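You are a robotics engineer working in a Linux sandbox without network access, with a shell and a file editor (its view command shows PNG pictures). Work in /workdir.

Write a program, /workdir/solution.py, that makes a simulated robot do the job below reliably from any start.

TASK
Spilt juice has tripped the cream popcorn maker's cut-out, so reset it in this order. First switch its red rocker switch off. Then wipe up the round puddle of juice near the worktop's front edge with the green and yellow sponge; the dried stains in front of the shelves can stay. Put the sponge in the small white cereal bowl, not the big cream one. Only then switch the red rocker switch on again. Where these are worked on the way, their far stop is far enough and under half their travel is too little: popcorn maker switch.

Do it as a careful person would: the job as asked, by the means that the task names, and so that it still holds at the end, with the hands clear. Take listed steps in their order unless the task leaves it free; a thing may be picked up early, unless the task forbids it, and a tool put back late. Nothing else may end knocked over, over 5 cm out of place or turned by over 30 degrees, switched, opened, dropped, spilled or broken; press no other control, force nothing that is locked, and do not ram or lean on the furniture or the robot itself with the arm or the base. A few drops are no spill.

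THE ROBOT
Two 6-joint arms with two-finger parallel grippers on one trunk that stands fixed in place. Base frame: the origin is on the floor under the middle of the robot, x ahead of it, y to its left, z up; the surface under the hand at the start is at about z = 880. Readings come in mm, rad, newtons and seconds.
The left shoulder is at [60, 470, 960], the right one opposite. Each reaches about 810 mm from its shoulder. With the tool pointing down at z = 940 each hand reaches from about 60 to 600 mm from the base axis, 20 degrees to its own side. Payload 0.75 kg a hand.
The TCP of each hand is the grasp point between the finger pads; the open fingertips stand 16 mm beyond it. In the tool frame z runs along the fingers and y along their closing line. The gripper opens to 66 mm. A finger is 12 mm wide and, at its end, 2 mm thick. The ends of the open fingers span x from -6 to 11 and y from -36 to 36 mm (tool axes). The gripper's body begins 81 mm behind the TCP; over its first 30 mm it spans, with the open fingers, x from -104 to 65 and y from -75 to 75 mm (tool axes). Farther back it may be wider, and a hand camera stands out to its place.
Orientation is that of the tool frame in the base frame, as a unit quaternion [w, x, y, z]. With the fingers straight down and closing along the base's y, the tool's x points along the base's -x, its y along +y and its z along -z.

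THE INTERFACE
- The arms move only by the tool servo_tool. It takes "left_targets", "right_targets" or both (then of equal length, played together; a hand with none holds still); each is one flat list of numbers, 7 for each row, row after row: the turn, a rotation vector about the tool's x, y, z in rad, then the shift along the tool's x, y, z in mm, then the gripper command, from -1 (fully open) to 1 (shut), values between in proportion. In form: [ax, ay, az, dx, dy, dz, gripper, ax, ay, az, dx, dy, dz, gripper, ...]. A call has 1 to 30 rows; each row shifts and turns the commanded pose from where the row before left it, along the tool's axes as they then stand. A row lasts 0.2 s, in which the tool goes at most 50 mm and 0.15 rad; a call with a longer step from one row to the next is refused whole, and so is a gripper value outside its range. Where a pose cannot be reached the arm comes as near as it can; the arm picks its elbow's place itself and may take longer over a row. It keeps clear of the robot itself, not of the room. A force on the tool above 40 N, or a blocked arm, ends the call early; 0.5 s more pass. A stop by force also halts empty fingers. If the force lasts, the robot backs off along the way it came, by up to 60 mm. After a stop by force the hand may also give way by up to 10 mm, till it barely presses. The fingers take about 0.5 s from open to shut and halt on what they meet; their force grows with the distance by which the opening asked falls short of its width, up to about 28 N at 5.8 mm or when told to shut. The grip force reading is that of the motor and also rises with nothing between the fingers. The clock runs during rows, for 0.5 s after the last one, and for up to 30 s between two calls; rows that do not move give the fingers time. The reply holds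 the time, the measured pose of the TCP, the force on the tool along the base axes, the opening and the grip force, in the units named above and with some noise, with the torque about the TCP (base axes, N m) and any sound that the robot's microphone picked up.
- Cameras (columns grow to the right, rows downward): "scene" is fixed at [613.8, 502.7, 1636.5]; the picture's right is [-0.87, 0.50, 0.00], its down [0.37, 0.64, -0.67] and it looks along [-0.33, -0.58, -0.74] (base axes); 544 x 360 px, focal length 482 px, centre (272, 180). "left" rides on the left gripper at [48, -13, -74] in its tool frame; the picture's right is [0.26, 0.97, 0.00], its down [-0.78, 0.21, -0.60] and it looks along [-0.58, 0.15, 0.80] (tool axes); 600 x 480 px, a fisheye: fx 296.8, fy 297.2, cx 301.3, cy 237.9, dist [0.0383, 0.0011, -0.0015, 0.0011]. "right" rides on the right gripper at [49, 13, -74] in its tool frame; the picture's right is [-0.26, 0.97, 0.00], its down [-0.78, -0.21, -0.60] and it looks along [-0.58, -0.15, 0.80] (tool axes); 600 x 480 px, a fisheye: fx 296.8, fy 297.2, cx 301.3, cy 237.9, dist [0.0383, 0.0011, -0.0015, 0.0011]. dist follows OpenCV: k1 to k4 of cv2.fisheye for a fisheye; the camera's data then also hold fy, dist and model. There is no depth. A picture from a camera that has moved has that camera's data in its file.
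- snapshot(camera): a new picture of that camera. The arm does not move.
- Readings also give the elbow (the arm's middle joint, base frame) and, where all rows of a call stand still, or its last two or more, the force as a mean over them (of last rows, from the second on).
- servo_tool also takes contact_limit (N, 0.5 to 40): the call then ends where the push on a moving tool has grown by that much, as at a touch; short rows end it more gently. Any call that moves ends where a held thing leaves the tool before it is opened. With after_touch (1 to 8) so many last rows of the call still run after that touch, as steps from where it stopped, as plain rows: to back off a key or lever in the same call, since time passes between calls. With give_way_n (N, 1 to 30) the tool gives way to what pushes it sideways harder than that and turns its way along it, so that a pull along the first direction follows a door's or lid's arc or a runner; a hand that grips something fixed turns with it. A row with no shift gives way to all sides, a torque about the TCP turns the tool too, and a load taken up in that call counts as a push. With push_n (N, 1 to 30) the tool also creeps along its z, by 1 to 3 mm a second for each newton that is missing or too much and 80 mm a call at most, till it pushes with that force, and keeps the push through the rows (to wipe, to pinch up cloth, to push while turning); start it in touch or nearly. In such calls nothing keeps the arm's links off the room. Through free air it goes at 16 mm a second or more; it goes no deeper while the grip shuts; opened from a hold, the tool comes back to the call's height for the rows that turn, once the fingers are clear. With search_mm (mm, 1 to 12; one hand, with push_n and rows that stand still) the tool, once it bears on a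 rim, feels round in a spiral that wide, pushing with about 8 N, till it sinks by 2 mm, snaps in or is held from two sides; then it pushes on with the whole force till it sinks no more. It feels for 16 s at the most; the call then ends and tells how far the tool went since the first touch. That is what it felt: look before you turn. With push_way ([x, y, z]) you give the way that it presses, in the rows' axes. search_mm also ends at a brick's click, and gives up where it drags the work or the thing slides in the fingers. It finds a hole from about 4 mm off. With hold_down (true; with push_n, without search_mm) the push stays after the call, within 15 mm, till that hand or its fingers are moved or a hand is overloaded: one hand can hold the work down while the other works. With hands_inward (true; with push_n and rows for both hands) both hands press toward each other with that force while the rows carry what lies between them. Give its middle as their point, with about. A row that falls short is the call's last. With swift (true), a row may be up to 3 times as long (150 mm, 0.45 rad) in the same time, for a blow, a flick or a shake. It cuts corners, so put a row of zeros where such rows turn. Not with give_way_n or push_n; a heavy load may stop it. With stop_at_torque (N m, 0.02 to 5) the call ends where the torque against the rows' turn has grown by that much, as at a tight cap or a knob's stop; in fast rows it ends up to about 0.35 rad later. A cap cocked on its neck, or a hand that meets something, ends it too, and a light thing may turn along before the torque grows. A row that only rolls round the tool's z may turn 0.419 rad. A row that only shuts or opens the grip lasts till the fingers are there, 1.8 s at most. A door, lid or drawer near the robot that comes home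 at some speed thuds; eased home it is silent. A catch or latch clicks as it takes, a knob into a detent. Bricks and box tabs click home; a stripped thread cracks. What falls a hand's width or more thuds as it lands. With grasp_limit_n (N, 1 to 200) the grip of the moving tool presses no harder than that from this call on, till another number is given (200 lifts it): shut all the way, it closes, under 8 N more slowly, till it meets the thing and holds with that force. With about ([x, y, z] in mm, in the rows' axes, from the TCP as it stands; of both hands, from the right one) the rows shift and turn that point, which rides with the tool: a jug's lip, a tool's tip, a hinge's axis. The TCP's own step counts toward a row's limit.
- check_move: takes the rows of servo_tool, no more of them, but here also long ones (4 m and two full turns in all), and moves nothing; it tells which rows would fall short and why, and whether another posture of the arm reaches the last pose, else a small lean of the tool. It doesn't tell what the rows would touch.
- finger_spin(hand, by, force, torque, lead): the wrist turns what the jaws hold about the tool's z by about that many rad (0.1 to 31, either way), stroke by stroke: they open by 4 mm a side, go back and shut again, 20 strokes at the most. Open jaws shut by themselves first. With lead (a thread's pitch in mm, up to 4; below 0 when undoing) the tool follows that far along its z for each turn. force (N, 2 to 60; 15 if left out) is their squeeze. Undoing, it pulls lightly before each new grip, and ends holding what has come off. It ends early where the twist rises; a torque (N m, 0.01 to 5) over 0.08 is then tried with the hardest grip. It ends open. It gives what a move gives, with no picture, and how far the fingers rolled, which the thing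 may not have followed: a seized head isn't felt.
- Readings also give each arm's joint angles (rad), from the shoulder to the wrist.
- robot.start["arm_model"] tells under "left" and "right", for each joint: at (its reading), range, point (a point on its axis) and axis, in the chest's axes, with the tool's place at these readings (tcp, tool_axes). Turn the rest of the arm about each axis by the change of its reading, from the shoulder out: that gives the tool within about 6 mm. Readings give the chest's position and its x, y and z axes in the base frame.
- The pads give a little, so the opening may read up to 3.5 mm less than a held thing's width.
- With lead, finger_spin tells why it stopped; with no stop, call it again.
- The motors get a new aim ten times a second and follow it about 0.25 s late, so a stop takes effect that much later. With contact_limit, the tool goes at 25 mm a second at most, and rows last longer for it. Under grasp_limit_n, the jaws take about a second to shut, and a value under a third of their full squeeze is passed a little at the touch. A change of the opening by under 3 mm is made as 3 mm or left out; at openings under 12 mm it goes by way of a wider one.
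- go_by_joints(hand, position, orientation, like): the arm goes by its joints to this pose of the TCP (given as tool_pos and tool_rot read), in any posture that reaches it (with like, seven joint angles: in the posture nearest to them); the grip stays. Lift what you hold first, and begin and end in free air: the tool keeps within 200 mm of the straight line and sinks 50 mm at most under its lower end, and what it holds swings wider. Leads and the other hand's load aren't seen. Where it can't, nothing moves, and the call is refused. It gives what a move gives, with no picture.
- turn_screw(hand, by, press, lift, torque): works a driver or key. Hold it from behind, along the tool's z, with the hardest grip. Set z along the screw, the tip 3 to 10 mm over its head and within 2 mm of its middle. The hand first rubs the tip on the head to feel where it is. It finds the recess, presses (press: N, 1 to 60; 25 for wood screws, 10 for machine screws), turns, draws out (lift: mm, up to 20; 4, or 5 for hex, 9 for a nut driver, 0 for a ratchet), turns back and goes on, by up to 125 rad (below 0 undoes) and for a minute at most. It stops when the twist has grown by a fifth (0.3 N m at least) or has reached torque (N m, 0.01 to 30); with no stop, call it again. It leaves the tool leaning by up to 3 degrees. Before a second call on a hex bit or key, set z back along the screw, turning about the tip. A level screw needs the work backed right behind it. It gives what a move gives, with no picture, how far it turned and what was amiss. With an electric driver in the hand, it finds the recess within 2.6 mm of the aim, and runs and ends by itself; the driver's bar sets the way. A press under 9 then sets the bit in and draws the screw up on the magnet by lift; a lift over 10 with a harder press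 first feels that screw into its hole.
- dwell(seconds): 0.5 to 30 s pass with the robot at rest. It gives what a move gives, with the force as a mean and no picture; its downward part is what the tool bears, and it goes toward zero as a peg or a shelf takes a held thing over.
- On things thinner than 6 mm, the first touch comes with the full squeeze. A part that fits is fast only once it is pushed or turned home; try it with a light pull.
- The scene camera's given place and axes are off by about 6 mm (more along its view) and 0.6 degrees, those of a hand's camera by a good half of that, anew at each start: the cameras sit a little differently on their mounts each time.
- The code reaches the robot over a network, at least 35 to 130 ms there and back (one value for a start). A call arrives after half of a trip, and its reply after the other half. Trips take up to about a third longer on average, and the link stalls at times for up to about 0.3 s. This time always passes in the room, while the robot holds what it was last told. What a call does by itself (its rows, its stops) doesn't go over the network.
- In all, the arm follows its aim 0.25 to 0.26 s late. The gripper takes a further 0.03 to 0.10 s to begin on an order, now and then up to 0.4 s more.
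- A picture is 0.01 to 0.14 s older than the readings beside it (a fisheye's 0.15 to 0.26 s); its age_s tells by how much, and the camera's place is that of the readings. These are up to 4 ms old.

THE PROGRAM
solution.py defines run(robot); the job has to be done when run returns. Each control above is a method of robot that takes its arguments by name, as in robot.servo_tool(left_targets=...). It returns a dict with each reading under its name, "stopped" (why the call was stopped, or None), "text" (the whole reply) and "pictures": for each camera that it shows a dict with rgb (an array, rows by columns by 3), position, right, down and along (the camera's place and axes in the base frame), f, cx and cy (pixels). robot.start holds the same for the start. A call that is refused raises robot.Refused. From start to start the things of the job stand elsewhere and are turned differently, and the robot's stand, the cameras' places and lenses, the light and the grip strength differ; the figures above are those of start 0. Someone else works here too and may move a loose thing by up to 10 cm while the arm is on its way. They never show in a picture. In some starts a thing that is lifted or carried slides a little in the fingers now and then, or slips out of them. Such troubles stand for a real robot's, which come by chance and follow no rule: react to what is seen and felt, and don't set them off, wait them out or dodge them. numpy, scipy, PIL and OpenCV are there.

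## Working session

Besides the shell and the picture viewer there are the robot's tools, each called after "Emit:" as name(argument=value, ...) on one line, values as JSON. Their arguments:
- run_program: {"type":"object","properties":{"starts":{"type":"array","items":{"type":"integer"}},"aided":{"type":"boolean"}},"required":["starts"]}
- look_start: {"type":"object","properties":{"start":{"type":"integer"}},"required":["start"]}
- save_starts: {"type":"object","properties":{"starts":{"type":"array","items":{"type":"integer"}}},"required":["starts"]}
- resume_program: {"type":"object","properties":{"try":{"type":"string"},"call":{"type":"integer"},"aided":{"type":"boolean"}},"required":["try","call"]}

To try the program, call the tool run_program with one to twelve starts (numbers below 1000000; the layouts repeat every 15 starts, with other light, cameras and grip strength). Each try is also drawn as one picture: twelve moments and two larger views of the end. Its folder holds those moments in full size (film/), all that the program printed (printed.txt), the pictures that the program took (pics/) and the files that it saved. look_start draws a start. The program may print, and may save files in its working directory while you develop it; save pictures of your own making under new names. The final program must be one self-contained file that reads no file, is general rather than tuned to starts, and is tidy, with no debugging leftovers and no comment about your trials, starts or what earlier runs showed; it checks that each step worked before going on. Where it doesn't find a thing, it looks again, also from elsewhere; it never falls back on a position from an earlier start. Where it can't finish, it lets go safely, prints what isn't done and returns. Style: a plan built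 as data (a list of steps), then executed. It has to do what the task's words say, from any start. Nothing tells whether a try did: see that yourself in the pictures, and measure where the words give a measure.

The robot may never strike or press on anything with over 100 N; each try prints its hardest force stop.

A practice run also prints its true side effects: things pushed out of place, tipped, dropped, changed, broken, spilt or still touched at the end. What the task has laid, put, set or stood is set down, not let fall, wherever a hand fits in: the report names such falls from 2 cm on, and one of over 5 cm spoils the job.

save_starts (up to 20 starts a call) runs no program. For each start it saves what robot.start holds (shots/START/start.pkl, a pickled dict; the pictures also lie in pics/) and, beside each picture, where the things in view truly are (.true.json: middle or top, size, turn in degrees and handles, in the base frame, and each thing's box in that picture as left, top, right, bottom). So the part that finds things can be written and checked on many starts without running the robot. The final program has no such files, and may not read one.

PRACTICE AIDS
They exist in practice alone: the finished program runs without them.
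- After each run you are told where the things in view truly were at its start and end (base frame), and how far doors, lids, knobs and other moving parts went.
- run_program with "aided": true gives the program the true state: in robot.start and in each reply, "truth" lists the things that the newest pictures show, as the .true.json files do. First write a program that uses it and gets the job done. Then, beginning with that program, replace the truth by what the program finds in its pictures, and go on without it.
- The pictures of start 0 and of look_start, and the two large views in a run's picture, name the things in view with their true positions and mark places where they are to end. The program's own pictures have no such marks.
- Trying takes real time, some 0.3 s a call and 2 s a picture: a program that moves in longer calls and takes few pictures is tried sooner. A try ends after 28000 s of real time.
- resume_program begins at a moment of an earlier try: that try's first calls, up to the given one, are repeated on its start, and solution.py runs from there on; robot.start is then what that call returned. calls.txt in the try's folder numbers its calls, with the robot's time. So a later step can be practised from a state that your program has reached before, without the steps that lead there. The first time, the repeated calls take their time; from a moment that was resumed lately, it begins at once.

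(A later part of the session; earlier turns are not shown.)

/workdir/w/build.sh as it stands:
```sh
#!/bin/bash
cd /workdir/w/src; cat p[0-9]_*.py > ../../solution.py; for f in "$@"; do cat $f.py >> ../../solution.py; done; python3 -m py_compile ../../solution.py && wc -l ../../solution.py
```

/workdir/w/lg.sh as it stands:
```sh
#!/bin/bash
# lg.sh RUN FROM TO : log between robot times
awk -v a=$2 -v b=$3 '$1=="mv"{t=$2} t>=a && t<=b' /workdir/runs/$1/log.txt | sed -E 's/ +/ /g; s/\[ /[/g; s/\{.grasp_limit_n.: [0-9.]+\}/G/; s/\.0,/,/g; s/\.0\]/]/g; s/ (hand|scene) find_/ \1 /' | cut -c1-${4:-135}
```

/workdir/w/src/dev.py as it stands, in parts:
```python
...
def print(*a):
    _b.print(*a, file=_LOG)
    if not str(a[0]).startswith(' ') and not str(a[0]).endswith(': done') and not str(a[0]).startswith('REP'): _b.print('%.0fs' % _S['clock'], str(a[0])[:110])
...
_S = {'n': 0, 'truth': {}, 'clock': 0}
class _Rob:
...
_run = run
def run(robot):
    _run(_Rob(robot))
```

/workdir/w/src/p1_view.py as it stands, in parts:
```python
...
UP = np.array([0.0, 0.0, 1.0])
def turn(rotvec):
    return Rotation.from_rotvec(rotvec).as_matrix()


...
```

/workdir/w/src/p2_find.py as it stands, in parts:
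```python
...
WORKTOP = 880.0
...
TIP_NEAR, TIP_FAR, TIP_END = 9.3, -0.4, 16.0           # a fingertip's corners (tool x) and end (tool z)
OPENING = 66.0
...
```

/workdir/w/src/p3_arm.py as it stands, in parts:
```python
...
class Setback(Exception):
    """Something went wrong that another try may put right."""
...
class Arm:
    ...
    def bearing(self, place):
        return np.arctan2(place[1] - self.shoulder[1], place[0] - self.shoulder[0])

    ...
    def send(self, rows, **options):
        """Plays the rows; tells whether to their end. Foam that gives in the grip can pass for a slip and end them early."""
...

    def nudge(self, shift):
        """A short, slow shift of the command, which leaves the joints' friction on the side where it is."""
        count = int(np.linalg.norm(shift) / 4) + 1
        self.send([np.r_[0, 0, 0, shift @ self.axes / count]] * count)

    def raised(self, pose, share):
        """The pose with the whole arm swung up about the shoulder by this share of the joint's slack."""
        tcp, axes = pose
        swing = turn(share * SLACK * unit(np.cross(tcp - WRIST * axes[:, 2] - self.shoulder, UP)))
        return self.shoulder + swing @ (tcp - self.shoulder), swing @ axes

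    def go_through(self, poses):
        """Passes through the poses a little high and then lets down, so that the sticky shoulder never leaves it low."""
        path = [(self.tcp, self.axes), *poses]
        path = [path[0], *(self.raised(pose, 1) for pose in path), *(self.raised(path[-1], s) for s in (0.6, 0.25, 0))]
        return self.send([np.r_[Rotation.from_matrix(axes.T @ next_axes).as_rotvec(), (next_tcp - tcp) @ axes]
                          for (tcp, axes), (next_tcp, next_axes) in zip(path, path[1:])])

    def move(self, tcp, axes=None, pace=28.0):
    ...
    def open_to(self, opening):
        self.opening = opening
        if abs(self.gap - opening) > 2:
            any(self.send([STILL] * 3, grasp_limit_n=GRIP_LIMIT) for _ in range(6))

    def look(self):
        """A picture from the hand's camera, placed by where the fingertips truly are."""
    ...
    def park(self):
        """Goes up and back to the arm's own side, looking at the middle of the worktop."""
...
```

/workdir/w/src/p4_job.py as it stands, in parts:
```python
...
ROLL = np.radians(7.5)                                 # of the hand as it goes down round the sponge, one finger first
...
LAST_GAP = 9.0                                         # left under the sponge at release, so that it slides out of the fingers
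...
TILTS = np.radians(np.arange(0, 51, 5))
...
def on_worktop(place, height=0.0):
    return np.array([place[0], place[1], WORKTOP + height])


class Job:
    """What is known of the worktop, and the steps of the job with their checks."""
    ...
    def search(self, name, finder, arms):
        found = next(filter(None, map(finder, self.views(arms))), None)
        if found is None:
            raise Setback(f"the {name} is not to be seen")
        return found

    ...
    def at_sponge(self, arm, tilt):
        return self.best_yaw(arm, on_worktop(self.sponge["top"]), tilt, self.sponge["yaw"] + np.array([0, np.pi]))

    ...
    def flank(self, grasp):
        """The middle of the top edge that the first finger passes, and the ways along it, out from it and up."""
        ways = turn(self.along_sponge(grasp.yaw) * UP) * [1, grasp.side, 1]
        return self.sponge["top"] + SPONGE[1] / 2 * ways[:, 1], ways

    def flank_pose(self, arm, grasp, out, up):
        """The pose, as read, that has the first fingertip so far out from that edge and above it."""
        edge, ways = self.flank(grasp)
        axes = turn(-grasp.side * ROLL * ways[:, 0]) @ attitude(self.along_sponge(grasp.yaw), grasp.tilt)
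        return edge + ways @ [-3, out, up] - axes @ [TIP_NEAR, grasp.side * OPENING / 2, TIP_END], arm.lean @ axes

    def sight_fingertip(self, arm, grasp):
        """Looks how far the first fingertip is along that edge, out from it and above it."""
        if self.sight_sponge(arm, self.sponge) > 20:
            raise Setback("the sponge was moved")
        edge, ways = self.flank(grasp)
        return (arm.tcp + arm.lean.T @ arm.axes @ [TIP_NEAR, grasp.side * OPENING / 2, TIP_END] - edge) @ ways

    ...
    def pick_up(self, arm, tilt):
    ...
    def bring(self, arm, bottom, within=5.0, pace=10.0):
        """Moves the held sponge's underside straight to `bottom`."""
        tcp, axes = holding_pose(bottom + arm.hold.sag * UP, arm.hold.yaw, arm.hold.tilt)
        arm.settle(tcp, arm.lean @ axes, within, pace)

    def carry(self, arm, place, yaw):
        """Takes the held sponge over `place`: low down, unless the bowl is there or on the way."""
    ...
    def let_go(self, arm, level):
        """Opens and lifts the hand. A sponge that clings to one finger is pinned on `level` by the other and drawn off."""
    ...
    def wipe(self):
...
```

```bash
cd /workdir/w; ./lg.sh 021_start9 55 125 150 | head -70
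```

```text
 mv 56 r 15 [284.3 -104.1 1125.3] F [-3.3 -9.8 -5.6] gap 65.8 0.1 
 mv 59 r 10 [288.7 -237.9 1123.6] F [0.2 1. 7.4] gap 65.8 0.1 
 v017 hand sponge top=[412.5 -232.4 915.1] yaw=126.8 green_up=1.0 lean=[-1.9 0.2] share=1.0 | true [408, -222, 896] 912.0
 mv 62 l 6 [288.8 241.2 1119.7] F [-4.3 8.2 -8.9] gap 66.0 0.0 
 > pick_up 62s right 15
 mv 67 r 20 [396.6 -213.6 995.8] F [-12.3 -10.6 -6.6] gap 65.8 0.1 
 v018 hand sponge top=[413.2 -227.6 920.3] yaw=126.9 green_up=1.0 lean=[-0.3 3.4] share=1.0 | true [408, -222, 896] 912.0
 mv 70 r 8 [411.7 -231.1 981.5] F [0.4 2.6 6.5] gap 65.8 0.1 
 v019 hand sponge top=[412.7 -227.8 917.9] yaw=127.1 green_up=1.0 lean=[-0.5 3.5] share=1.0 | true [408, -222, 896] 912.0
 tip [-3.3 2.8 38.5]
 mv 74 r 10 [409.5 -232.7 949.8] F [0.7 1.3 5.4] gap 65.8 0.0 
 v020 hand sponge top=[411. -226.7 916.5] yaw=127.3 green_up=1.0 lean=[-0.8 2.7] share=1.0 | true [408, -222, 896] 912.0
 tip [-1.4 5.5 11. ]
 > straddle 75s right (5.36, 0.26, -1.0)
 mv 77 r 4 [409.1 -232.1 935.8] F [2.5 2.5 6.1] gap 65.8 0.0 
 v021 hand sponge top=[410.8 -226.3 915.6] yaw=127.4 green_up=1.0 lean=[-1.1 2.4] share=1.0 | true [408, -222, 896] 912.0
 tip [-2. 5.6 -1.7]
 mv 79 r 2 [412.3 -230.7 931.4] F [-12.3 -9.9 -2.7] gap 65.8 0.2 
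 v022 hand sponge top=[411.8 -225.3 915.5] yaw=127.3 green_up=1.0 lean=[-1.3 2.4] share=0.96 | true [409, -221, 896] 912.0
 tip [-1. 3.2 -5.6]
 mv 81 r 2 [415.8 -228. 930.8] F [-12.4 -10.4 -2.2] gap 65.8 0.1 
 v023 hand sponge top=[415. -222.8 915.7] yaw=126.8 green_up=1.0 lean=[-1.5 2.5] share=0.96 | true [412, -219, 896] 912.0
 tip [-0.8 2.8 -6.4]
 mv 84 r 2 [419.3 -225.2 931.2] F [-11.9 -11. -2.4] gap 65.8 0.0 
 v024 hand sponge top=[418.8 -219.9 915.5] yaw=126.7 green_up=1.0 lean=[-1.4 2.6] share=0.95 | true [416, -216, 896] 912.0
 tip [-0.8 2.9 -5.8]
 mv 86 r 2 [423. -222. 931.3] F [-13.3 -8.9 -2.5] gap 65.8 0.1 
 v025 hand sponge top=[422.6 -216.8 915.6] yaw=126.8 green_up=1.0 lean=[-1.4 2.4] share=0.95 | true [420, -213, 896] 912.0
 tip [-1. 2.9 -6. ]
 mv 88 r 2 [426.2 -219.4 931.7] F [-12.9 -10.1 -2.1] gap 65.8 0.0 
 v026 hand sponge top=[425.9 -214.7 915.6] yaw=126.7 green_up=1.0 lean=[-1.5 2.6] share=0.96 | true [423, -211, 896] 912.0
 tip [-1.2 2.9 -5.4]
 > let_go 89s right 880.0
 mv 92 r 8 [427.1 -219.5 948. ] F [-9.7 -8.1 -0.3] gap 65.8 0.1 
 mv 95 r 8 [426.6 -220.5 967.5] F [-10.3 -9.4 -2.2] gap 65.8 0.1 
 RELEASED [423, -211, 896] 912.0
wipe up the puddle: a finger has caught on the sponge
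 > clear_hands 96s
 mv 98 r 8 [426.4 -219.7 1030.1] F [-11. -9.5 -5.6] gap 65.8 0.0 
 mv 103 r 20 [290.2 -240. 1123.2] F [-2.2 -0.3 5.6] gap 65.8 0.0 
 mv 104 l 6 [290.8 240.8 1121.8] F [-2.8 3.2 -1.9] gap 66.0 0.0 
 v029 scene sponge top=[430.8 -208.2 909.8] yaw=125.6 green_up=1.0 lean=[0.1 -0. ] share=1.0 | true [423, -211, 896] 912.0
 mv 107 l 6 [290.6 238.9 1119.5] F [-3. 5.3 -6. ] gap 66.0 0.0 
 > pick_up 107s right 15
 mv 112 r 20 [415.2 -187.3 996.2] F [-12.3 -11.2 -3.8] gap 65.8 0.1 
 v030 hand sponge top=[429.6 -214.7 920.9] yaw=126.1 green_up=1.0 lean=[-0.9 4. ] share=1.0 | true [423, -211, 896] 912.0
 mv 116 r 9 [426.6 -218.9 982.3] F [1.1 2.4 6.5] gap 65.8 0.1 
 v031 hand sponge top=[427.3 -216.9 918.1] yaw=126.6 green_up=1.0 lean=[-0.3 3.5] share=1.0 | true [423, -211, 896] 912.0
 tip [-3.8 2.4 41.3]
 mv 120 r 10 [424.1 -221.7 946. ] F [-4.1 -1.6 3.5] gap 65.8 0.1 
 v032 hand sponge top=[425.7 -215.2 916.2] yaw=126.8 green_up=1.0 lean=[-1. 2.7] share=1.0 | true [423, -211, 896] 912.0
 tip [-0.9 5.8 7.7]
 > straddle 121s right (5.33, 0.26, -1.0)
 mv 122 r 3 [424.4 -221.4 938.1] F [1.9 1.9 6. ] gap 65.8 0.0 
 v033 hand sponge top=[425.5 -215.1 915.7] yaw=126.8 green_up=1.0 lean=[-1. 2.3] share=1.0 | true [423, -211, 896] 912.0
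 tip [-0.7 5.2 -0.4]
 mv 124 r 1 [424.6 -221.5 934.6] F [3. 0.5 5.8] gap 65.8 0.0 
 v034 hand sponge top=[425.3 -215.1 915.7] yaw=126.7 green_up=1.0 lean=[-1.1 2.4] share=1.0 | true [423, -211, 896] 912.0
 tip [-0.5 5.2 -3.2]
```

```bash
cd /workdir/w; python3 - <<'EOF'
import re
p='src/p3_arm.py'; s=open(p).read()
s=s.replace('''    def nudge(self, shift):
        """A short, slow shift of the command, which leaves the joints' friction on the side where it is."""
        count = int(np.linalg.norm(shift) / 4) + 1
        self.send([np.r_[0, 0, 0, shift @ self.axes / count]] * count)
''','''    def follow(self, poses):
        path = [(self.tcp, self.axes), *poses]
        return self.send([np.r_[Rotation.from_matrix(axes.T @ next_axes).as_rotvec(), (next_tcp - tcp) @ axes]
                          for (tcp, axes), (next_tcp, next_axes) in zip(path, path[1:])])

    def nudge(self, shift, swing=(0, 0, 0), point=(0, 0, 0)):
        """Slowly shifts a point of the tool and swings the tool about it, leaving the joints' friction on the side where it is."""
        count = int(max(np.linalg.norm(shift) / 4, np.linalg.norm(swing) / 0.025)) + 1
        steps = [(share, turn(share * np.array(swing)) @ self.axes) for share in np.arange(1, count + 1) / count]
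        self.follow([(self.tcp + share * shift + (self.axes - axes) @ point, axes) for share, axes in steps])
''')
s=s.replace('''        path = [(self.tcp, self.axes), *poses]
        path = [path[0], *(self.raised(pose, 1) for pose in path), *(self.raised(path[-1], s) for s in (0.6, 0.25, 0))]
        return self.send([np.r_[Rotation.from_matrix(axes.T @ next_axes).as_rotvec(), (next_tcp - tcp) @ axes]
                          for (tcp, axes), (next_tcp, next_axes) in zip(path, path[1:])])
''','''        high = [self.raised(pose, 1) for pose in [(self.tcp, self.axes), *poses]]
        return self.follow(high + [self.raised(poses[-1], share) for share in (0.6, 0.25, 0)])
''')
open(p,'w').write(s)
p='src/dev.py'; s=open(p).read()
s=s.replace('''def run(robot):
    _run(_Rob(robot))''','''def run(robot):
    import traceback
    try: _run(_Rob(robot))
    except Exception:
        _b.print(traceback.format_exc(), file=_LOG); _b.print('CRASH', traceback.format_exc().splitlines()[-1][:150])''')
open(p,'w').write(s)
EOF
cat > src/x_grip2.py <<'EOF'

# EXPERIMENT grasp variants
_V = {}
_VARS = [dict(roll=9, first=-6, end_roll=9, depth=17.5), dict(roll=11, first=-8, end_roll=0, depth=14), dict(roll=11, first=-8, end_roll=4, depth=16)]
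def straddle(self, arm, grasp):
    lean, ways = arm.lean, self.flank(grasp)[1]
    tip = [TIP_NEAR, grasp.side * OPENING / 2, TIP_END]
    place = (arm.tcp - self.flank_pose(arm, grasp, 0, 0)[0]) @ ways
    for _ in range(5):
        if place[2] < _V['first'] + 2.5: break
        arm.nudge((_V['first'] + 1 - place[2]) * UP); place = self.sight_fingertip(arm, grasp)
    before = self.sponge['top']
    for _ in range(4):
        arm.nudge((-3 - place[1]) * ways[:, 1]); place = self.sight_fingertip(arm, grasp)
        pushed = (before - self.sponge['top']) @ ways[:, 1]
        if pushed > 1.5 and place[1] < 4: break
    else: raise Setback('no push')
    p1 = place; before = self.sponge['top']
    arm.nudge((-_V['depth'] - place[2]) * UP, grasp.side * np.radians(_V['roll'] - _V['end_roll']) * ways[:, 0], tip)
    place = p2 = self.sight_fingertip(arm, grasp)
    for _ in range(4):
        if place[2] < 2.5 - _V['depth']: break
        arm.nudge((-_V['depth'] - place[2]) * UP); place = self.sight_fingertip(arm, grasp)
    t = _S['truth']['sponge']
    ax = arm.lean.T @ arm.axes
    _V['txt'] = 'push %.1f p1 %s p2 %s end %.0f more %.1f roll %.1f dl %.1f tz %.0f' % (pushed, p1[1:], p2[1:], place[2], (before - self.sponge['top']) @ ways[:, 1], -grasp.side * np.degrees(np.arcsin(ax[2, 1])), np.degrees(Rotation.from_matrix(arm.lean.T @ lean).magnitude()), t['top_z'])
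    arm.lean = lean
Job.straddle = straddle
def _run(robot):
    global ROLL
    job = Job(robot)
    for arm in job.arms: arm.park()
    job.switch = job.search("switch", rough_switch, [job.right]); job.bowl = job.search("bowl", find_bowl, job.arms[::-1])
    arm = job.right
    rng = np.random.default_rng(int(abs(robot.start['right_tool_pos'][1]) * 10))
    for k in range(9):
        var = k % 3; _V.clear(); _V.update(_VARS[var]); ROLL = np.radians(_V['roll'])
        try:
            job.sponge = job.search('sponge', find_sponge, [arm])
            tilts = [t for t in TILTS if job.at_sponge(arm, t)[0] > 0] or [max(TILTS, key=lambda t: job.at_sponge(arm, t)[0])]
            tilt = rng.choice(tilts[:7])
            job.pick_up(arm, tilt)
            arm.look(); t = _S['truth']['sponge']; c = np.array(t['centre'])
            txt = 'sq %.1f rel %.0f h %.0f' % (arm.squeeze, c[2] - arm.tcp[2] + arm.hold.sag, 2 * (t['top_z'] - c[2]))
            spot = on_worktop(job.switch['pivot'] + [-215 + rng.uniform(-20, 20), -60 + rng.uniform(-20, 20), 0]); off = rng.choice([0, 35, -35]); yaw = arm.bearing(spot) + np.radians(off)
            job.carry(arm, spot, yaw)
            if k % 2:
                job.juice = spot; job.at_juice = lambda a, t: (99, yaw); job.fetch_sponge = lambda use: arm
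                job.wipe()
            job.bring(arm, spot + (LAST_GAP + 12) * UP); job.bring(arm, spot + LAST_GAP * UP, within=4, pace=6)
            arm.look(); t = _S['truth']['sponge']; c = np.array(t['centre']); txt += ' | w%d sq %.1f c %.0f h %.0f' % (k % 2, arm.squeeze, c[2] - 896, 2 * (t['top_z'] - c[2]))
            t0 = _S['clock']; job.let_go(arm, WORKTOP); t = _S['truth']['sponge']
            print('REP var', var, 'tilt %.0f' % np.degrees(tilt), _V['txt'], '|', txt, '| rel %.0fs' % (_S['clock'] - t0), t['top_z'])
        except Setback as e:
            print('REP var', var, 'SETBACK %.0fs' % _S['clock'], _V.get('txt'), e)
            arm.hold = None
            arm.open_to(OPENING)
        arm.park()
EOF
./build.sh dev x_grip2; cat rep.sh
```

```text
1219 ../../solution.py
#!/bin/bash
grep -hE "^REP" $(ls -d ../runs/${1:-*}* | tail -1)/log.txt | sed -E 's/ +/ /g; s/\.0,/,/g; s/\.0\]/]/g; s/^REP //; s/\[ /[/g'| cut -c1-${2:-130}
```

Emit:
run_program(starts=[3,8,9,4,6,10], aided=true)

```text
start 3: the program ran to its end; ended at 534 s after 411 calls; force stops 0; side effects: none; picture: runs/022_start3/film.png
truly, at the start (base frame, mm): popcorn maker switch middle [572.0, -110.0, 932.0], turned to 12.0 degrees (shut -12.0, open 12.0); sponge middle [429.0, -172.0, 896.0]; cereal bowl middle [452.0, 140.0, 914.0], turned 17.0 degrees; dispenser knob middle [418.0, -406.0, 1031.0], turned to -0.0 degrees (shut 0.0, open 360.0); cereal dispenser middle [480.0, -423.0, 1060.0], turned -105.0 degrees; popcorn maker hood middle [650.0, -69.0, 1117.0], turned -180.0 degrees; jar lid middle [550.0, 320.0, 972.0], turned -80.0 degrees; popcorn maker middle [648.0, -110.0, 971.0], turned -180.0 degrees; popping corn jar middle [550.0, 320.0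, 927.0], turned -80.0 degrees
truly, at the end (base frame, mm): popcorn maker switch middle [572.0, -110.0, 932.0], turned to 12.0 degrees (shut -12.0, open 12.0); sponge middle [397.0, -157.0, 896.0]; cereal bowl middle [452.0, 140.0, 914.0], turned 17.0 degrees; dispenser knob middle [418.0, -406.0, 1031.0], turned to -0.0 degrees (shut 0.0, open 360.0); cereal dispenser middle [480.0, -423.0, 1060.0], turned -105.0 degrees; jar lid middle [550.0, 320.0, 972.0], turned -80.0 degrees; popping corn jar middle [550.0, 320.0, 927.0], turned -80.0 degrees; popcorn maker hood middle [650.0, -69.0, 1117.0], turned -180.0 degrees; popcorn maker middle [648.0, -110.0, 971.0], turned -180.0 degrees
truly, parts that move: popcorn maker switch turns from -12 (shut) to 12 (open) degrees: 12 at the start, 12 to 12 on the way, 12 at the end; dispenser knob turns from 0 (shut) to 360 (open) degrees: -0 at the start, -0 to -0 on the way, -0 at the end

start 8: the program ran to its end; ended at 622 s after 453 calls; force stops 0; side effects: none; picture: runs/022_start8/film.png
truly, at the start (base frame, mm): popcorn maker switch middle [622.0, -60.0, 932.0], turned to 12.0 degrees (shut -12.0, open 12.0); sponge middle [381.0, -172.0, 896.0]; cereal bowl middle [635.0, 167.0, 914.0], turned -109.0 degrees; dispenser lid middle [520.0, -370.0, 1259.0], turned -105.0 degrees; cereal dispenser middle [530.0, -373.0, 1060.0], turned -105.0 degrees; popcorn maker hood middle [700.0, -19.0, 1117.0], turned 180.0 degrees; popcorn maker middle [698.0, -60.0, 971.0], turned 180.0 degrees
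truly, at the end (base frame, mm): popcorn maker switch middle [622.0, -60.0, 932.0], turned to 12.0 degrees (shut -12.0, open 12.0); sponge middle [417.0, -99.0, 896.0]; cereal bowl middle [635.0, 167.0, 914.0], turned -109.0 degrees; dispenser knob middle [468.0, -356.0, 1031.0], turned to -0.0 degrees (shut 0.0, open 360.0); cereal dispenser middle [530.0, -373.0, 1060.0], turned -105.0 degrees; jar lid middle [600.0, 370.0, 972.0], turned -80.0 degrees; popping corn jar middle [600.0, 370.0, 927.0], turned -80.0 degrees
truly, parts that move: popcorn maker switch turns from -12 (shut) to 12 (open) degrees: 12 at the start, 12 to 12 on the way, 12 at the end; dispenser knob turns from 0 (shut) to 360 (open) degrees: -0 at the start, -0 to -0 on the way, -0 at the end; right pantry counter cupboard door turns from 0 (shut) to 94 (open) degrees: 0 at the start, 0 to 0 on the way, 0 at the end

start 9: the program ran to its end; ended at 550 s after 420 calls; force stops 0; side effects: none; picture: runs/022_start9/film.png
truly, at the start (base frame, mm): popcorn maker switch middle [622.0, -110.0, 932.0], turned to 12.0 degrees (shut -12.0, open 12.0); sponge middle [408.0, -222.0, 896.0]; cereal bowl middle [597.0, 91.0, 914.0], turned 20.0 degrees; dispenser knob middle [468.0, -406.0, 1031.0], turned to -0.0 degrees (shut 0.0, open 360.0); cereal dispenser middle [530.0, -423.0, 1060.0], turned -105.0 degrees; jar lid middle [600.0, 320.0, 972.0], turned -80.0 degrees; popcorn maker hood middle [700.0, -69.0, 1117.0], turned -180.0 degrees; popping corn jar middle [600.0, 320.0, 927.0], turned -80.0 degrees
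truly, at the end (base frame, mm): popcorn maker switch middle [622.0, -110.0, 932.0], turned to 12.0 degrees (shut -12.0, open 12.0); sponge middle [369.0, -210.0, 896.0]; cereal bowl middle [597.0, 91.0, 914.0], turned 20.0 degrees; dispenser knob middle [468.0, -406.0, 1031.0], turned to -0.0 degrees (shut 0.0, open 360.0); jar lid middle [600.0, 320.0, 972.0], turned -80.0 degrees; cereal dispenser middle [530.0, -423.0, 1060.0], turned -105.0 degrees; popping corn jar middle [600.0, 320.0, 927.0], turned -80.0 degrees; popcorn maker hood middle [700.0, -69.0, 1117.0], turned -180.0 degrees
truly, parts that move: popcorn maker switch turns from -12 (shut) to 12 (open) degrees: 12 at the start, 12 to 12 on the way, 12 at the end; dispenser knob turns from 0 (shut) to 360 (open) degrees: -0 at the start, -0 to -0 on the way, -0 at the end; right pantry counter cupboard door turns from 0 (shut) to 94 (open) degrees: 0 at the start, 0 to 0 on the way, 0 at the end

start 4: the program ran to its end; ended at 554 s after 437 calls; force stops 0; side effects: none; picture: runs/022_start4/film.png
truly, at the start (base frame, mm): popcorn maker switch middle [622.0, -110.0, 932.0], turned to 12.0 degrees (shut -12.0, open 12.0); sponge middle [324.0, -216.0, 896.0]; cereal bowl middle [544.0, 149.0, 914.0], turned -164.0 degrees; dispenser knob middle [468.0, -406.0, 1031.0], turned to -0.0 degrees (shut 0.0, open 360.0); dispenser lid middle [520.0, -420.0, 1259.0], turned -105.0 degrees; cereal dispenser middle [530.0, -423.0, 1060.0], turned -105.0 degrees; popcorn maker hood middle [700.0, -69.0, 1117.0], turned 180.0 degrees; jar lid middle [600.0, 320.0, 972.0], turned -80.0 degrees; popping corn jar middle [600.0, 320.0, 927.0], turned -80.0 degrees
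truly, at the end (base frame, mm): popcorn maker switch middle [622.0, -110.0, 932.0], turned to 12.0 degrees (shut -12.0, open 12.0); sponge middle [356.0, -208.0, 896.0]; cereal bowl middle [544.0, 149.0, 914.0], turned -164.0 degrees; dispenser knob middle [468.0, -406.0, 1031.0], turned to -0.0 degrees (shut 0.0, open 360.0); dispenser lid middle [520.0, -420.0, 1259.0], turned -105.0 degrees; cereal dispenser middle [530.0, -423.0, 1060.0], turned -105.0 degrees; jar lid middle [600.0, 320.0, 972.0], turned -80.0 degrees; popping corn jar middle [600.0, 320.0, 927.0], turned -80.0 degrees; popcorn maker hood middle [700.0, -69.0, 1117.0], turned 180.0 degrees
truly, parts that move: popcorn maker switch turns from -12 (shut) to 12 (open) degrees: 12 at the start, 12 to 12 on the way, 12 at the end; dispenser knob turns from 0 (shut) to 360 (open) degrees: -0 at the start, -0 to -0 on the way, -0 at the end; right pantry counter cupboard door turns from 0 (shut) to 94 (open) degrees: 0 at the start, 0 to 0 on the way, 0 at the end

start 6: the program ran to its end; ended at 564 s after 428 calls; force stops 0; side effects: none; picture: runs/022_start6/film.png
truly, at the start (base frame, mm): popcorn maker switch middle [622.0, -160.0, 932.0], turned to 12.0 degrees (shut -12.0, open 12.0); sponge middle [504.0, -210.0, 896.0]; cereal bowl middle [382.0, 69.0, 914.0], turned 1.0 degrees; dispenser knob middle [468.0, -456.0, 1031.0], turned to -0.0 degrees (shut 0.0, open 360.0); dispenser lid middle [520.0, -470.0, 1259.0], turned -105.0 degrees; cereal dispenser middle [530.0, -473.0, 1060.0], turned -105.0 degrees; jar lid middle [600.0, 270.0, 972.0], turned -80.0 degrees; popcorn maker hood middle [700.0, -119.0, 1117.0], turned -180.0 degrees
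truly, at the end (base frame, mm): popcorn maker switch middle [622.0, -160.0, 932.0], turned to 12.0 degrees (shut -12.0, open 12.0); sponge middle [456.0, -217.0, 896.0]; cereal bowl middle [382.0, 69.0, 914.0], turned 1.0 degrees; dispenser knob middle [468.0, -456.0, 1031.0], turned to -0.0 degrees (shut 0.0, open 360.0); jar lid middle [600.0, 270.0, 972.0], turned -80.0 degrees; dispenser lid middle [520.0, -470.0, 1259.0], turned -105.0 degrees; cereal dispenser middle [530.0, -473.0, 1060.0], turned -105.0 degrees; popcorn maker hood middle [700.0, -119.0, 1117.0], turned -180.0 degrees; popcorn maker middle [698.0, -160.0, 971.0], turned -180.0 degrees
truly, parts that move: popcorn maker switch turns from -12 (shut) to 12 (open) degrees: 12 at the start, 12 to 12 on the way, 12 at the end; dispenser knob turns from 0 (shut) to 360 (open) degrees: -0 at the start, -0 to -0 on the way, -0 at the end; right pantry counter cupboard door turns from 0 (shut) to 94 (open) degrees: 0 at the start, 0 to 0 on the way, 0 at the end

start 10: the program ran to its end; ended at 546 s after 406 calls; force stops 0; side effects: none; picture: runs/022_start10/film.png
truly, at the start (base frame, mm): popcorn maker switch middle [572.0, -110.0, 932.0], turned to 12.0 degrees (shut -12.0, open 12.0); sponge middle [350.0, -223.0, 896.0]; cereal bowl middle [455.0, 138.0, 914.0], turned 35.0 degrees; dispenser knob middle [418.0, -406.0, 1031.0], turned to -0.0 degrees (shut 0.0, open 360.0); dispenser lid middle [470.0, -420.0, 1259.0], turned -105.0 degrees; jar lid middle [550.0, 320.0, 972.0], turned -80.0 degrees; popcorn maker hood middle [650.0, -69.0, 1117.0], turned -180.0 degrees; cereal dispenser middle [480.0, -423.0, 1060.0], turned -105.0 degrees; popping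 corn jar middle [550.0, 320.0, 927.0], turned -80.0 degrees
truly, at the end (base frame, mm): popcorn maker switch middle [572.0, -110.0, 932.0], turned to 12.0 degrees (shut -12.0, open 12.0); sponge middle [342.0, -166.0, 896.0]; cereal bowl middle [455.0, 138.0, 914.0], turned 35.0 degrees; dispenser knob middle [418.0, -406.0, 1031.0], turned to -0.0 degrees (shut 0.0, open 360.0); dispenser lid middle [470.0, -420.0, 1259.0], turned -105.0 degrees; cereal dispenser middle [480.0, -423.0, 1060.0], turned -105.0 degrees; jar lid middle [550.0, 320.0, 972.0], turned -80.0 degrees; popping corn jar middle [550.0, 320.0, 927.0], turned -80.0 degrees; popcorn maker hood middle [650.0, -69.0, 1117.0], turned -180.0 degrees; popcorn maker middle [648.0, -110.0, 971.0], turned -180.0 degrees
truly, parts that move: popcorn maker switch turns from -12 (shut) to 12 (open) degrees: 12 at the start, 12 to 12 on the way, 12 at the end; dispenser knob turns from 0 (shut) to 360 (open) degrees: -0 at the start, -0 to -0 on the way, -0 at the end; right pantry counter cupboard door turns from 0 (shut) to 94 (open) degrees: 0 at the start, 0 to 0 on the way, 0 at the end
```

```bash
cd /workdir/runs; for d in 022_start*; do grep -h "^REP" $d/log.txt | sed -E "s/^REP var (.)/\1 s${d#022_start}/; s/ +/ /g; s/\.0,/,/g; s/\[ /[/g"; done | sort -s -k1,1 | cut -c1-170
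```

```text
0 s10 tilt 0 push 6.3 p1 [0.7 -8.4] p2 [1. -14.8] end -16 more 2.4 roll 9.9 dl 0.3 tz 912 | sq 3.0 rel -23 h 36 | w0 sq 2.4 c 4 h 42 | rel 10s 912.0
0 s10 tilt 0 push 4.6 p1 [0.1 -7. ] p2 [0.5 -14.1] end -17 more 2.3 roll 9.5 dl 0.8 tz 912 | sq 2.2 rel -23 h 36 | w1 sq 4.2 c 15 h 40 | rel 10s 912.0
0 s10 tilt 15 push 4.0 p1 [1.8 -8.3] p2 [2.3 -14.1] end -17 more 2.8 roll 8.7 dl 0.8 tz 912 | sq 2.8 rel -24 h 36 | w0 sq 3.3 c 5 h 42 | rel 9s 912.0
0 s3 tilt 20 push 2.5 p1 [0.7 -6.1] p2 [1.2 -15.7] end -16 more 1.4 roll 9.6 dl 1.8 tz 912 | sq 2.2 rel -23 h 34 | w0 sq 2.2 c 6 h 42 | rel 9s 912.0
0 s3 tilt 20 push 5.3 p1 [0.4 -6.9] p2 [0.6 -14.8] end -17 more 0.3 roll 9.3 dl 0.8 tz 912 | sq 2.4 rel -23 h 34 | w1 sq 4.7 c 17 h 44 | rel 9s 912.0
0 s3 tilt 15 push 5.6 p1 [0.6 -9. ] p2 [0.5 -13.5] end -17 more 0.6 roll 9.8 dl 0.8 tz 912 | sq 3.0 rel -23 h 34 | w0 sq 2.7 c 4 h 42 | rel 9s 912.0
0 s4 tilt 20 push 5.0 p1 [1.4 -9.8] p2 [1.5 -13.9] end -17 more 3.2 roll 9.5 dl 0.7 tz 912 | sq 2.0 rel -24 h 36 | w0 sq 2.6 c 10 h 46 | rel 9s 912.0
0 s4 tilt 5 push 1.7 p1 [2.4 -9. ] p2 [1.9 -13.4] end -17 more 2.4 roll 8.8 dl 0.9 tz 912 | sq 2.9 rel -24 h 38 | w1 sq 3.2 c 10 h 42 | rel 9s 912.0
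0 s4 tilt 0 push 2.0 p1 [0.6 -7.4] p2 [1.1 -14.2] end -18 more 0.3 roll 9.2 dl 0.4 tz 912 | sq 2.8 rel -24 h 36 | w0 sq 2.8 c 4 h 44 | rel 22s 912.0
0 s6 tilt 25 push 4.9 p1 [0.8 -8. ] p2 [0.4 -12. ] end -17 more 1.3 roll 8.0 dl 1.1 tz 912 | sq 2.5 rel -24 h 36 | w0 sq 2.9 c 10 h 40 | rel 9s 912.0
0 s6 tilt 10 push 5.2 p1 [1. -8.5] p2 [0.7 -12.6] end -17 more 2.4 roll 8.8 dl 0.5 tz 912 | sq 2.6 rel -24 h 34 | w1 sq 4.5 c 18 h 38 | rel 9s 912.0
0 s6 tilt 5 push 5.1 p1 [0.3 -8.9] p2 [0.2 -13.9] end -16 more 1.3 roll 10.1 dl 1.4 tz 912 | sq 2.8 rel -25 h 36 | w0 sq 2.0 c 5 h 44 | rel 9s 912.0
0 s8 tilt 20 push 4.1 p1 [1.2 -5.4] p2 [1.8 -16.2] end -16 more 0.7 roll 8.5 dl 1.5 tz 912 | sq 2.5 rel -23 h 34 | w0 sq 2.9 c 6 h 40 | rel 10s 912.0
0 s8 tilt 15 push 4.1 p1 [-0.1 -8.1] p2 [-0.2 -13.4] end -17 more 2.0 roll 9.4 dl 0.4 tz 912 | sq 3.1 rel -24 h 36 | w1 sq 4.0 c 19 h 44 | rel 10s 912.0
0 s8 tilt 25 push 4.0 p1 [0. -9.] p2 [-0.2 -13.7] end -16 more 1.2 roll 9.7 dl 0.6 tz 912 | sq 2.3 rel -25 h 36 | w0 sq 1.3 c 4 h 42 | rel 10s 912.0
0 s9 tilt 20 push 3.2 p1 [3.2 -8.1] p2 [2.7 -13.7] end -17 more 3.5 roll 9.1 dl 1.0 tz 912 | sq 2.4 rel -24 h 36 | w0 sq 2.3 c 7 h 42 | rel 9s 912.0
0 s9 tilt 15 push 1.7 p1 [1.9 -8.8] p2 [1.8 -12.8] end -17 more 2.2 roll 8.6 dl 1.0 tz 912 | sq 2.7 rel -26 h 36 | w1 sq 4.2 c 14 h 34 | rel 23s 912.0
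0 s9 tilt 30 push 1.8 p1 [2.6 -9.9] p2 [2.7 -13.6] end -16 more 2.1 roll 8.6 dl 0.8 tz 912 | sq 2.7 rel -23 h 36 | w0 sq 3.1 c 5 h 42 | rel 9s 912.0
1 s10 tilt 20 push 2.5 p1 [0.1 -11.7] p2 [1.7 -12.1] end -12 more 0.7 roll 0.6 dl 0.6 tz 912 | sq 2.1 rel -23 h 36 | w1 sq 4.1 c 21 h 42 | rel 10s 912.0
1 s10 SETBACK 300s push 1.8 p1 [1.6 -11. ] p2 [2.7 -12.3] end -12 more 2.5 roll 0.3 dl 1.8 tz 912 the fingers did not close on the sponge
1 s10 tilt 15 push 3.9 p1 [1.7 -9.2] p2 [3.2 -11.9] end -12 more 2.7 roll 0.5 dl 2.0 tz 912 | sq 3.4 rel -24 h 36 | w1 sq 4.6 c 18 h 32 | rel 10s 912.0
1 s3 tilt 25 push 3.6 p1 [0.5 -8.6] p2 [3.3 -12.7] end -13 more 2.0 roll 0.0 dl 0.9 tz 912 | sq 3.1 rel -23 h 36 | w1 sq 4.2 c 14 h 38 | rel 9s 912.0
1 s3 tilt 5 push 1.9 p1 [0.5 -10.5] p2 [1.5 -13.3] end -13 more 2.2 roll 1.1 dl 1.1 tz 912 | sq 2.9 rel -22 h 34 | w0 sq 3.6 c 6 h 34 | rel 9s 912.0
1 s3 tilt 25 push 2.2 p1 [0.9 -9. ] p2 [3. -13.4] end -13 more 2.6 roll 0.1 dl 1.1 tz 912 | sq 3.4 rel -23 h 36 | w1 sq 3.8 c 15 h 36 | rel 9s 912.0
1 s4 tilt 5 push 3.9 p1 [1.9 -12. ] p2 [2.9 -12.5] end -12 more 0.7 roll 0.6 dl 1.4 tz 912 | sq 3.1 rel -22 h 36 | w1 sq 4.6 c 17 h 44 | rel 9s 912.0
1 s4 tilt 20 push 1.9 p1 [2.4 -10.6] p2 [3.5 -14. ] end -14 more 2.5 roll -0.0 dl 1.8 tz 912 | sq 3.2 rel -22 h 36 | w0 sq 3.3 c 7 h 38 | rel 9s 912.0
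1 s4 tilt 0 push 5.8 p1 [1.4 -10.2] p2 [2.3 -16.5] end -17 more 1.4 roll 1.6 dl 1.0 tz 912 | sq 3.4 rel -22 h 36 | w1 sq 4.9 c 19 h 40 | rel 9s 912.0
1 s6 tilt 10 push 3.3 p1 [-0.1 -12.8] p2 [0.9 -11.2] end -12 more 3.0 roll 1.4 dl 0.8 tz 912 | sq 2.8 rel -22 h 36 | w1 sq 4.0 c 17 h 38 | rel 9s 912.0
1 s6 tilt 15 push 2.2 p1 [0. -7.8] p2 [3.1 -13.6] end -14 more 4.0 roll 1.8 dl 1.9 tz 913 | sq 2.9 rel -23 h 36 | w0 sq 2.5 c 2 h 36 | rel 9s 912.0
1 s6 tilt 25 push 3.0 p1 [0. -10.9] p2 [2.6 -12.4] end -12 more 4.8 roll 2.2 dl 1.8 tz 913 | sq 2.3 rel -22 h 36 | w1 sq 4.1 c 16 h 48 | rel 9s 912.0
1 s8 tilt 0 push 4.2 p1 [0.3 -10.9] p2 [1.4 -14. ] end -14 more 2.4 roll 0.7 dl 0.9 tz 912 | sq 3.3 rel -22 h 34 | w1 sq 4.2 c 19 h 40 | rel 24s 912.0
1 s8 tilt 25 push 2.8 p1 [1. -8.6] p2 [2.7 -14. ] end -14 more 0.4 roll -0.2 dl 1.1 tz 912 | sq 3.0 rel -24 h 38 | w0 sq 2.7 c 8 h 36 | rel 10s 912.0
1 s8 tilt 20 push 2.7 p1 [1. -7.5] p2 [2.4 -12.5] end -12 more 1.4 roll 0.0 dl 1.7 tz 912 | sq 2.7 rel -25 h 40 | w1 sq 4.5 c 17 h 44 | rel 10s 912.0
1 s9 tilt 10 push 2.3 p1 [2.3 -10.5] p2 [3.2 -14.8] end -15 more 1.5 roll 0.6 dl 1.7 tz 912 | sq 3.0 rel -23 h 36 | w1 sq 4.4 c 18 h 36 | rel 9s 912.0
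1 s9 tilt 5 push 2.5 p1 [0.5 -8.1] p2 [1.6 -11.8] end -12 more 2.1 roll 1.1 dl 1.1 tz 912 | sq 2.8 rel -23 h 36 | w0 sq 1.9 c 6 h 36 | rel 9s 912.0
1 s9 tilt 0 push 3.0 p1 [2.3 -11.1] p2 [3.1 -14.9] end -15 more 1.7 roll 0.3 dl 1.3 tz 912 | sq 3.4 rel -22 h 36 | w1 sq 4.5 c 18 h 42 | rel 9s 912.0
2 s10 tilt 10 push 2.5 p1 [0.2 -8.5] p2 [1.1 -17.7] end -18 more 1.7 roll 4.8 dl 0.7 tz 912 | sq 2.9 rel -22 h 36 | w0 sq 2.9 c 8 h 38 | rel 10s 912.0
2 s10 tilt 10 push 3.5 p1 [2. -9.3] p2 [3.5 -15.6] end -16 more 1.2 roll 4.7 dl 1.5 tz 912 | sq 2.6 rel -23 h 38 | w1 sq 4.6 c 16 h 42 | rel 10s 912.0
2 s10 tilt 20 push 3.2 p1 [1.7 -10.2] p2 [2.6 -14.5] end -14 more 1.9 roll 3.7 dl 1.5 tz 912 | sq 2.8 rel -23 h 36 | w0 sq 2.9 c 9 h 38 | rel 10s 912.0
2 s3 tilt 15 push 4.8 p1 [1.1 -10.2] p2 [1.9 -15.5] end -16 more 1.7 roll 4.1 dl 0.4 tz 912 | sq 2.8 rel -22 h 36 | w0 sq 2.8 c 7 h 38 | rel 9s 912.0
2 s3 tilt 5 push 3.2 p1 [1.4 -7. ] p2 [2. -16.] end -16 more 1.3 roll 4.3 dl 0.5 tz 912 | sq 3.5 rel -22 h 34 | w1 sq 4.8 c 17 h 40 | rel 9s 912.0
2 s3 tilt 10 push 3.3 p1 [1.5 -8. ] p2 [2.2 -15.5] end -15 more 1.5 roll 5.0 dl 0.4 tz 912 | sq 2.8 rel -23 h 34 | w0 sq 3.2 c 6 h 40 | rel 9s 912.0
2 s4 tilt 5 push 1.7 p1 [0.3 -8. ] p2 [1.5 -18.5] end -19 more 2.0 roll 5.5 dl 0.7 tz 912 | sq 3.3 rel -23 h 36 | w0 sq 3.1 c 7 h 42 | rel 23s 912.0
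2 s4 tilt 20 push 3.2 p1 [2.7 -10.5] p2 [2.9 -15.5] end -16 more 0.8 roll 4.1 dl 1.7 tz 912 | sq 3.3 rel -22 h 36 | w1 sq 4.6 c 24 h 36 | rel 9s 912.0
2 s4 tilt 30 push 2.3 p1 [0.1 -9.5] p2 [0.8 -14.7] end -15 more -0.0 roll 5.2 dl 1.2 tz 912 | sq 3.1 rel -24 h 36 | w0 sq 2.7 c 5 h 40 | rel 9s 912.0
2 s6 tilt 10 push 5.4 p1 [0.9 -11.5] p2 [2. -16.8] end -17 more 2.8 roll 6.0 dl 2.3 tz 914 | sq 3.3 rel -22 h 40 | w0 sq 2.2 c 7 h 42 | rel 9s 912.0
2 s6 tilt 0 push 2.3 p1 [1.1 -11. ] p2 [2.2 -14.6] end -15 more 1.7 roll 3.6 dl 0.5 tz 912 | sq 2.2 rel -21 h 34 | w1 sq 4.8 c 19 h 36 | rel 9s 912.0
2 s6 tilt 25 push 4.1 p1 [0.1 -10.1] p2 [1.1 -13.2] end -14 more 2.2 roll 4.7 dl 0.6 tz 912 | sq 2.8 rel -23 h 36 | w0 sq 2.2 c 2 h 40 | rel 9s 912.0
2 s8 tilt 5 push 3.5 p1 [1.4 -9. ] p2 [2. -16.9] end -17 more 1.3 roll 4.1 dl 0.5 tz 912 | sq 3.9 rel -24 h 36 | w0 sq 3.2 c 5 h 38 | rel 24s 912.0
2 s8 tilt 0 push 1.8 p1 [0.5 -9.6] p2 [1.1 -16.6] end -17 more 2.1 roll 4.8 dl 1.1 tz 912 | sq 3.4 rel -22 h 38 | w1 sq 4.5 c 16 h 40 | rel 25s 912.0
2 s8 tilt 0 push 5.4 p1 [0.8 -10. ] p2 [1.3 -16.3] end -16 more 2.6 roll 4.3 dl 0.6 tz 912 | sq 3.3 rel -22 h 36 | w0 sq 3.0 c 7 h 40 | rel 10s 912.0
2 s9 tilt 15 push 2.5 p1 [1. -9.1] p2 [2.1 -15.5] end -16 more 0.8 roll 5.1 dl 2.3 tz 912 | sq 2.3 rel -25 h 36 | w0 sq 3.4 c 4 h 38 | rel 9s 912.0
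2 s9 tilt 25 push 2.4 p1 [2.1 -9.1] p2 [3. -16.5] end -16 more 0.5 roll 3.6 dl 1.1 tz 912 | sq 2.9 rel -23 h 38 | w1 sq 4.9 c 12 h 40 | rel 9s 912.0
2 s9 tilt 10 push 2.2 p1 [0.9 -9.2] p2 [1.8 -14.7] end -15 more 1.4 roll 4.7 dl 2.5 tz 912 | sq 2.9 rel -24 h 36 | w0 sq 3.1 c 4 h 40 | rel 9s 912.0
```

```bash
cd /workdir/runs; python3 - <<'EOF'
import re,glob,numpy as np
rows=[]
for d in sorted(glob.glob('022_start*')):
    z=None; zs=[]; last=None
    for l in open(d+'/log.txt'):
        m=re.match(r'\s+mv \d+ r \d+ \[\s*(\S+)\s+(\S+)\s+(\S+)\s*\]',l)
        if m:
            last=float(m.group(3))
            if 'push_n' in l: zs.append(last)
            elif not zs: pre=last
        if 'RELEASE level' in l:
            m=re.search(r'tcp \[\s*\S+\s+\S+\s+(\S+)\s*\] sag (\S+) \[\S+ \S+ (\S+)\]',l)
            tz,sag,c=map(float,m.groups())
            if zs: rows.append((pre,zs[0],zs[-1],tz,sag,c-896, tz-(c-896)-zs[-1]))
            zs=[]
print('pre wipe1 wipe2 ztcp sag gap  rest-wipe2')
for r in rows: print(*['%.1f'%x for x in r])
EOF
```

```text
pre wipe1 wipe2 ztcp sag gap  rest-wipe2
924.5 901.9 900.3 931.8 5.7 20.0 11.5
920.7 901.9 900.8 925.7 2.6 14.0 10.9
923.3 902.1 901.1 930.7 4.2 16.0 13.6
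923.8 903.6 902.4 930.6 4.4 17.0 11.2
923.4 904.9 903.0 928.8 4.7 13.0 12.8
923.5 901.3 899.4 928.7 4.8 17.0 12.3
920.4 901.0 901.0 927.1 1.5 17.0 9.1
922.9 905.0 903.2 930.2 4.2 14.0 13.0
922.7 900.5 899.9 928.2 4.2 17.0 11.3
921.5 914.0 914.0 929.6 3.4 9.0 6.6
919.8 897.3 897.9 926.1 1.2 24.0 4.2
916.1 897.5 897.3 924.4 -0.6 19.0 8.1
925.4 904.0 903.7 932.0 5.1 17.0 11.3
923.6 901.7 901.0 927.3 3.6 18.0 8.3
919.7 900.4 901.5 927.5 1.5 19.0 7.0
926.2 903.1 903.0 931.0 7.2 15.0 13.0
918.1 899.6 899.3 926.0 1.2 18.0 8.7
922.2 898.8 898.2 929.1 1.5 19.0 11.9
918.8 899.9 898.8 923.3 1.1 15.0 9.5
918.8 900.8 898.7 926.0 0.9 16.0 11.3
920.0 900.6 899.8 927.3 1.4 17.0 10.5
917.4 899.2 897.9 923.9 0.1 14.0 12.0
918.3 900.9 900.9 925.7 0.8 12.0 12.8
919.1 900.4 899.5 925.5 1.4 18.0 8.0
```

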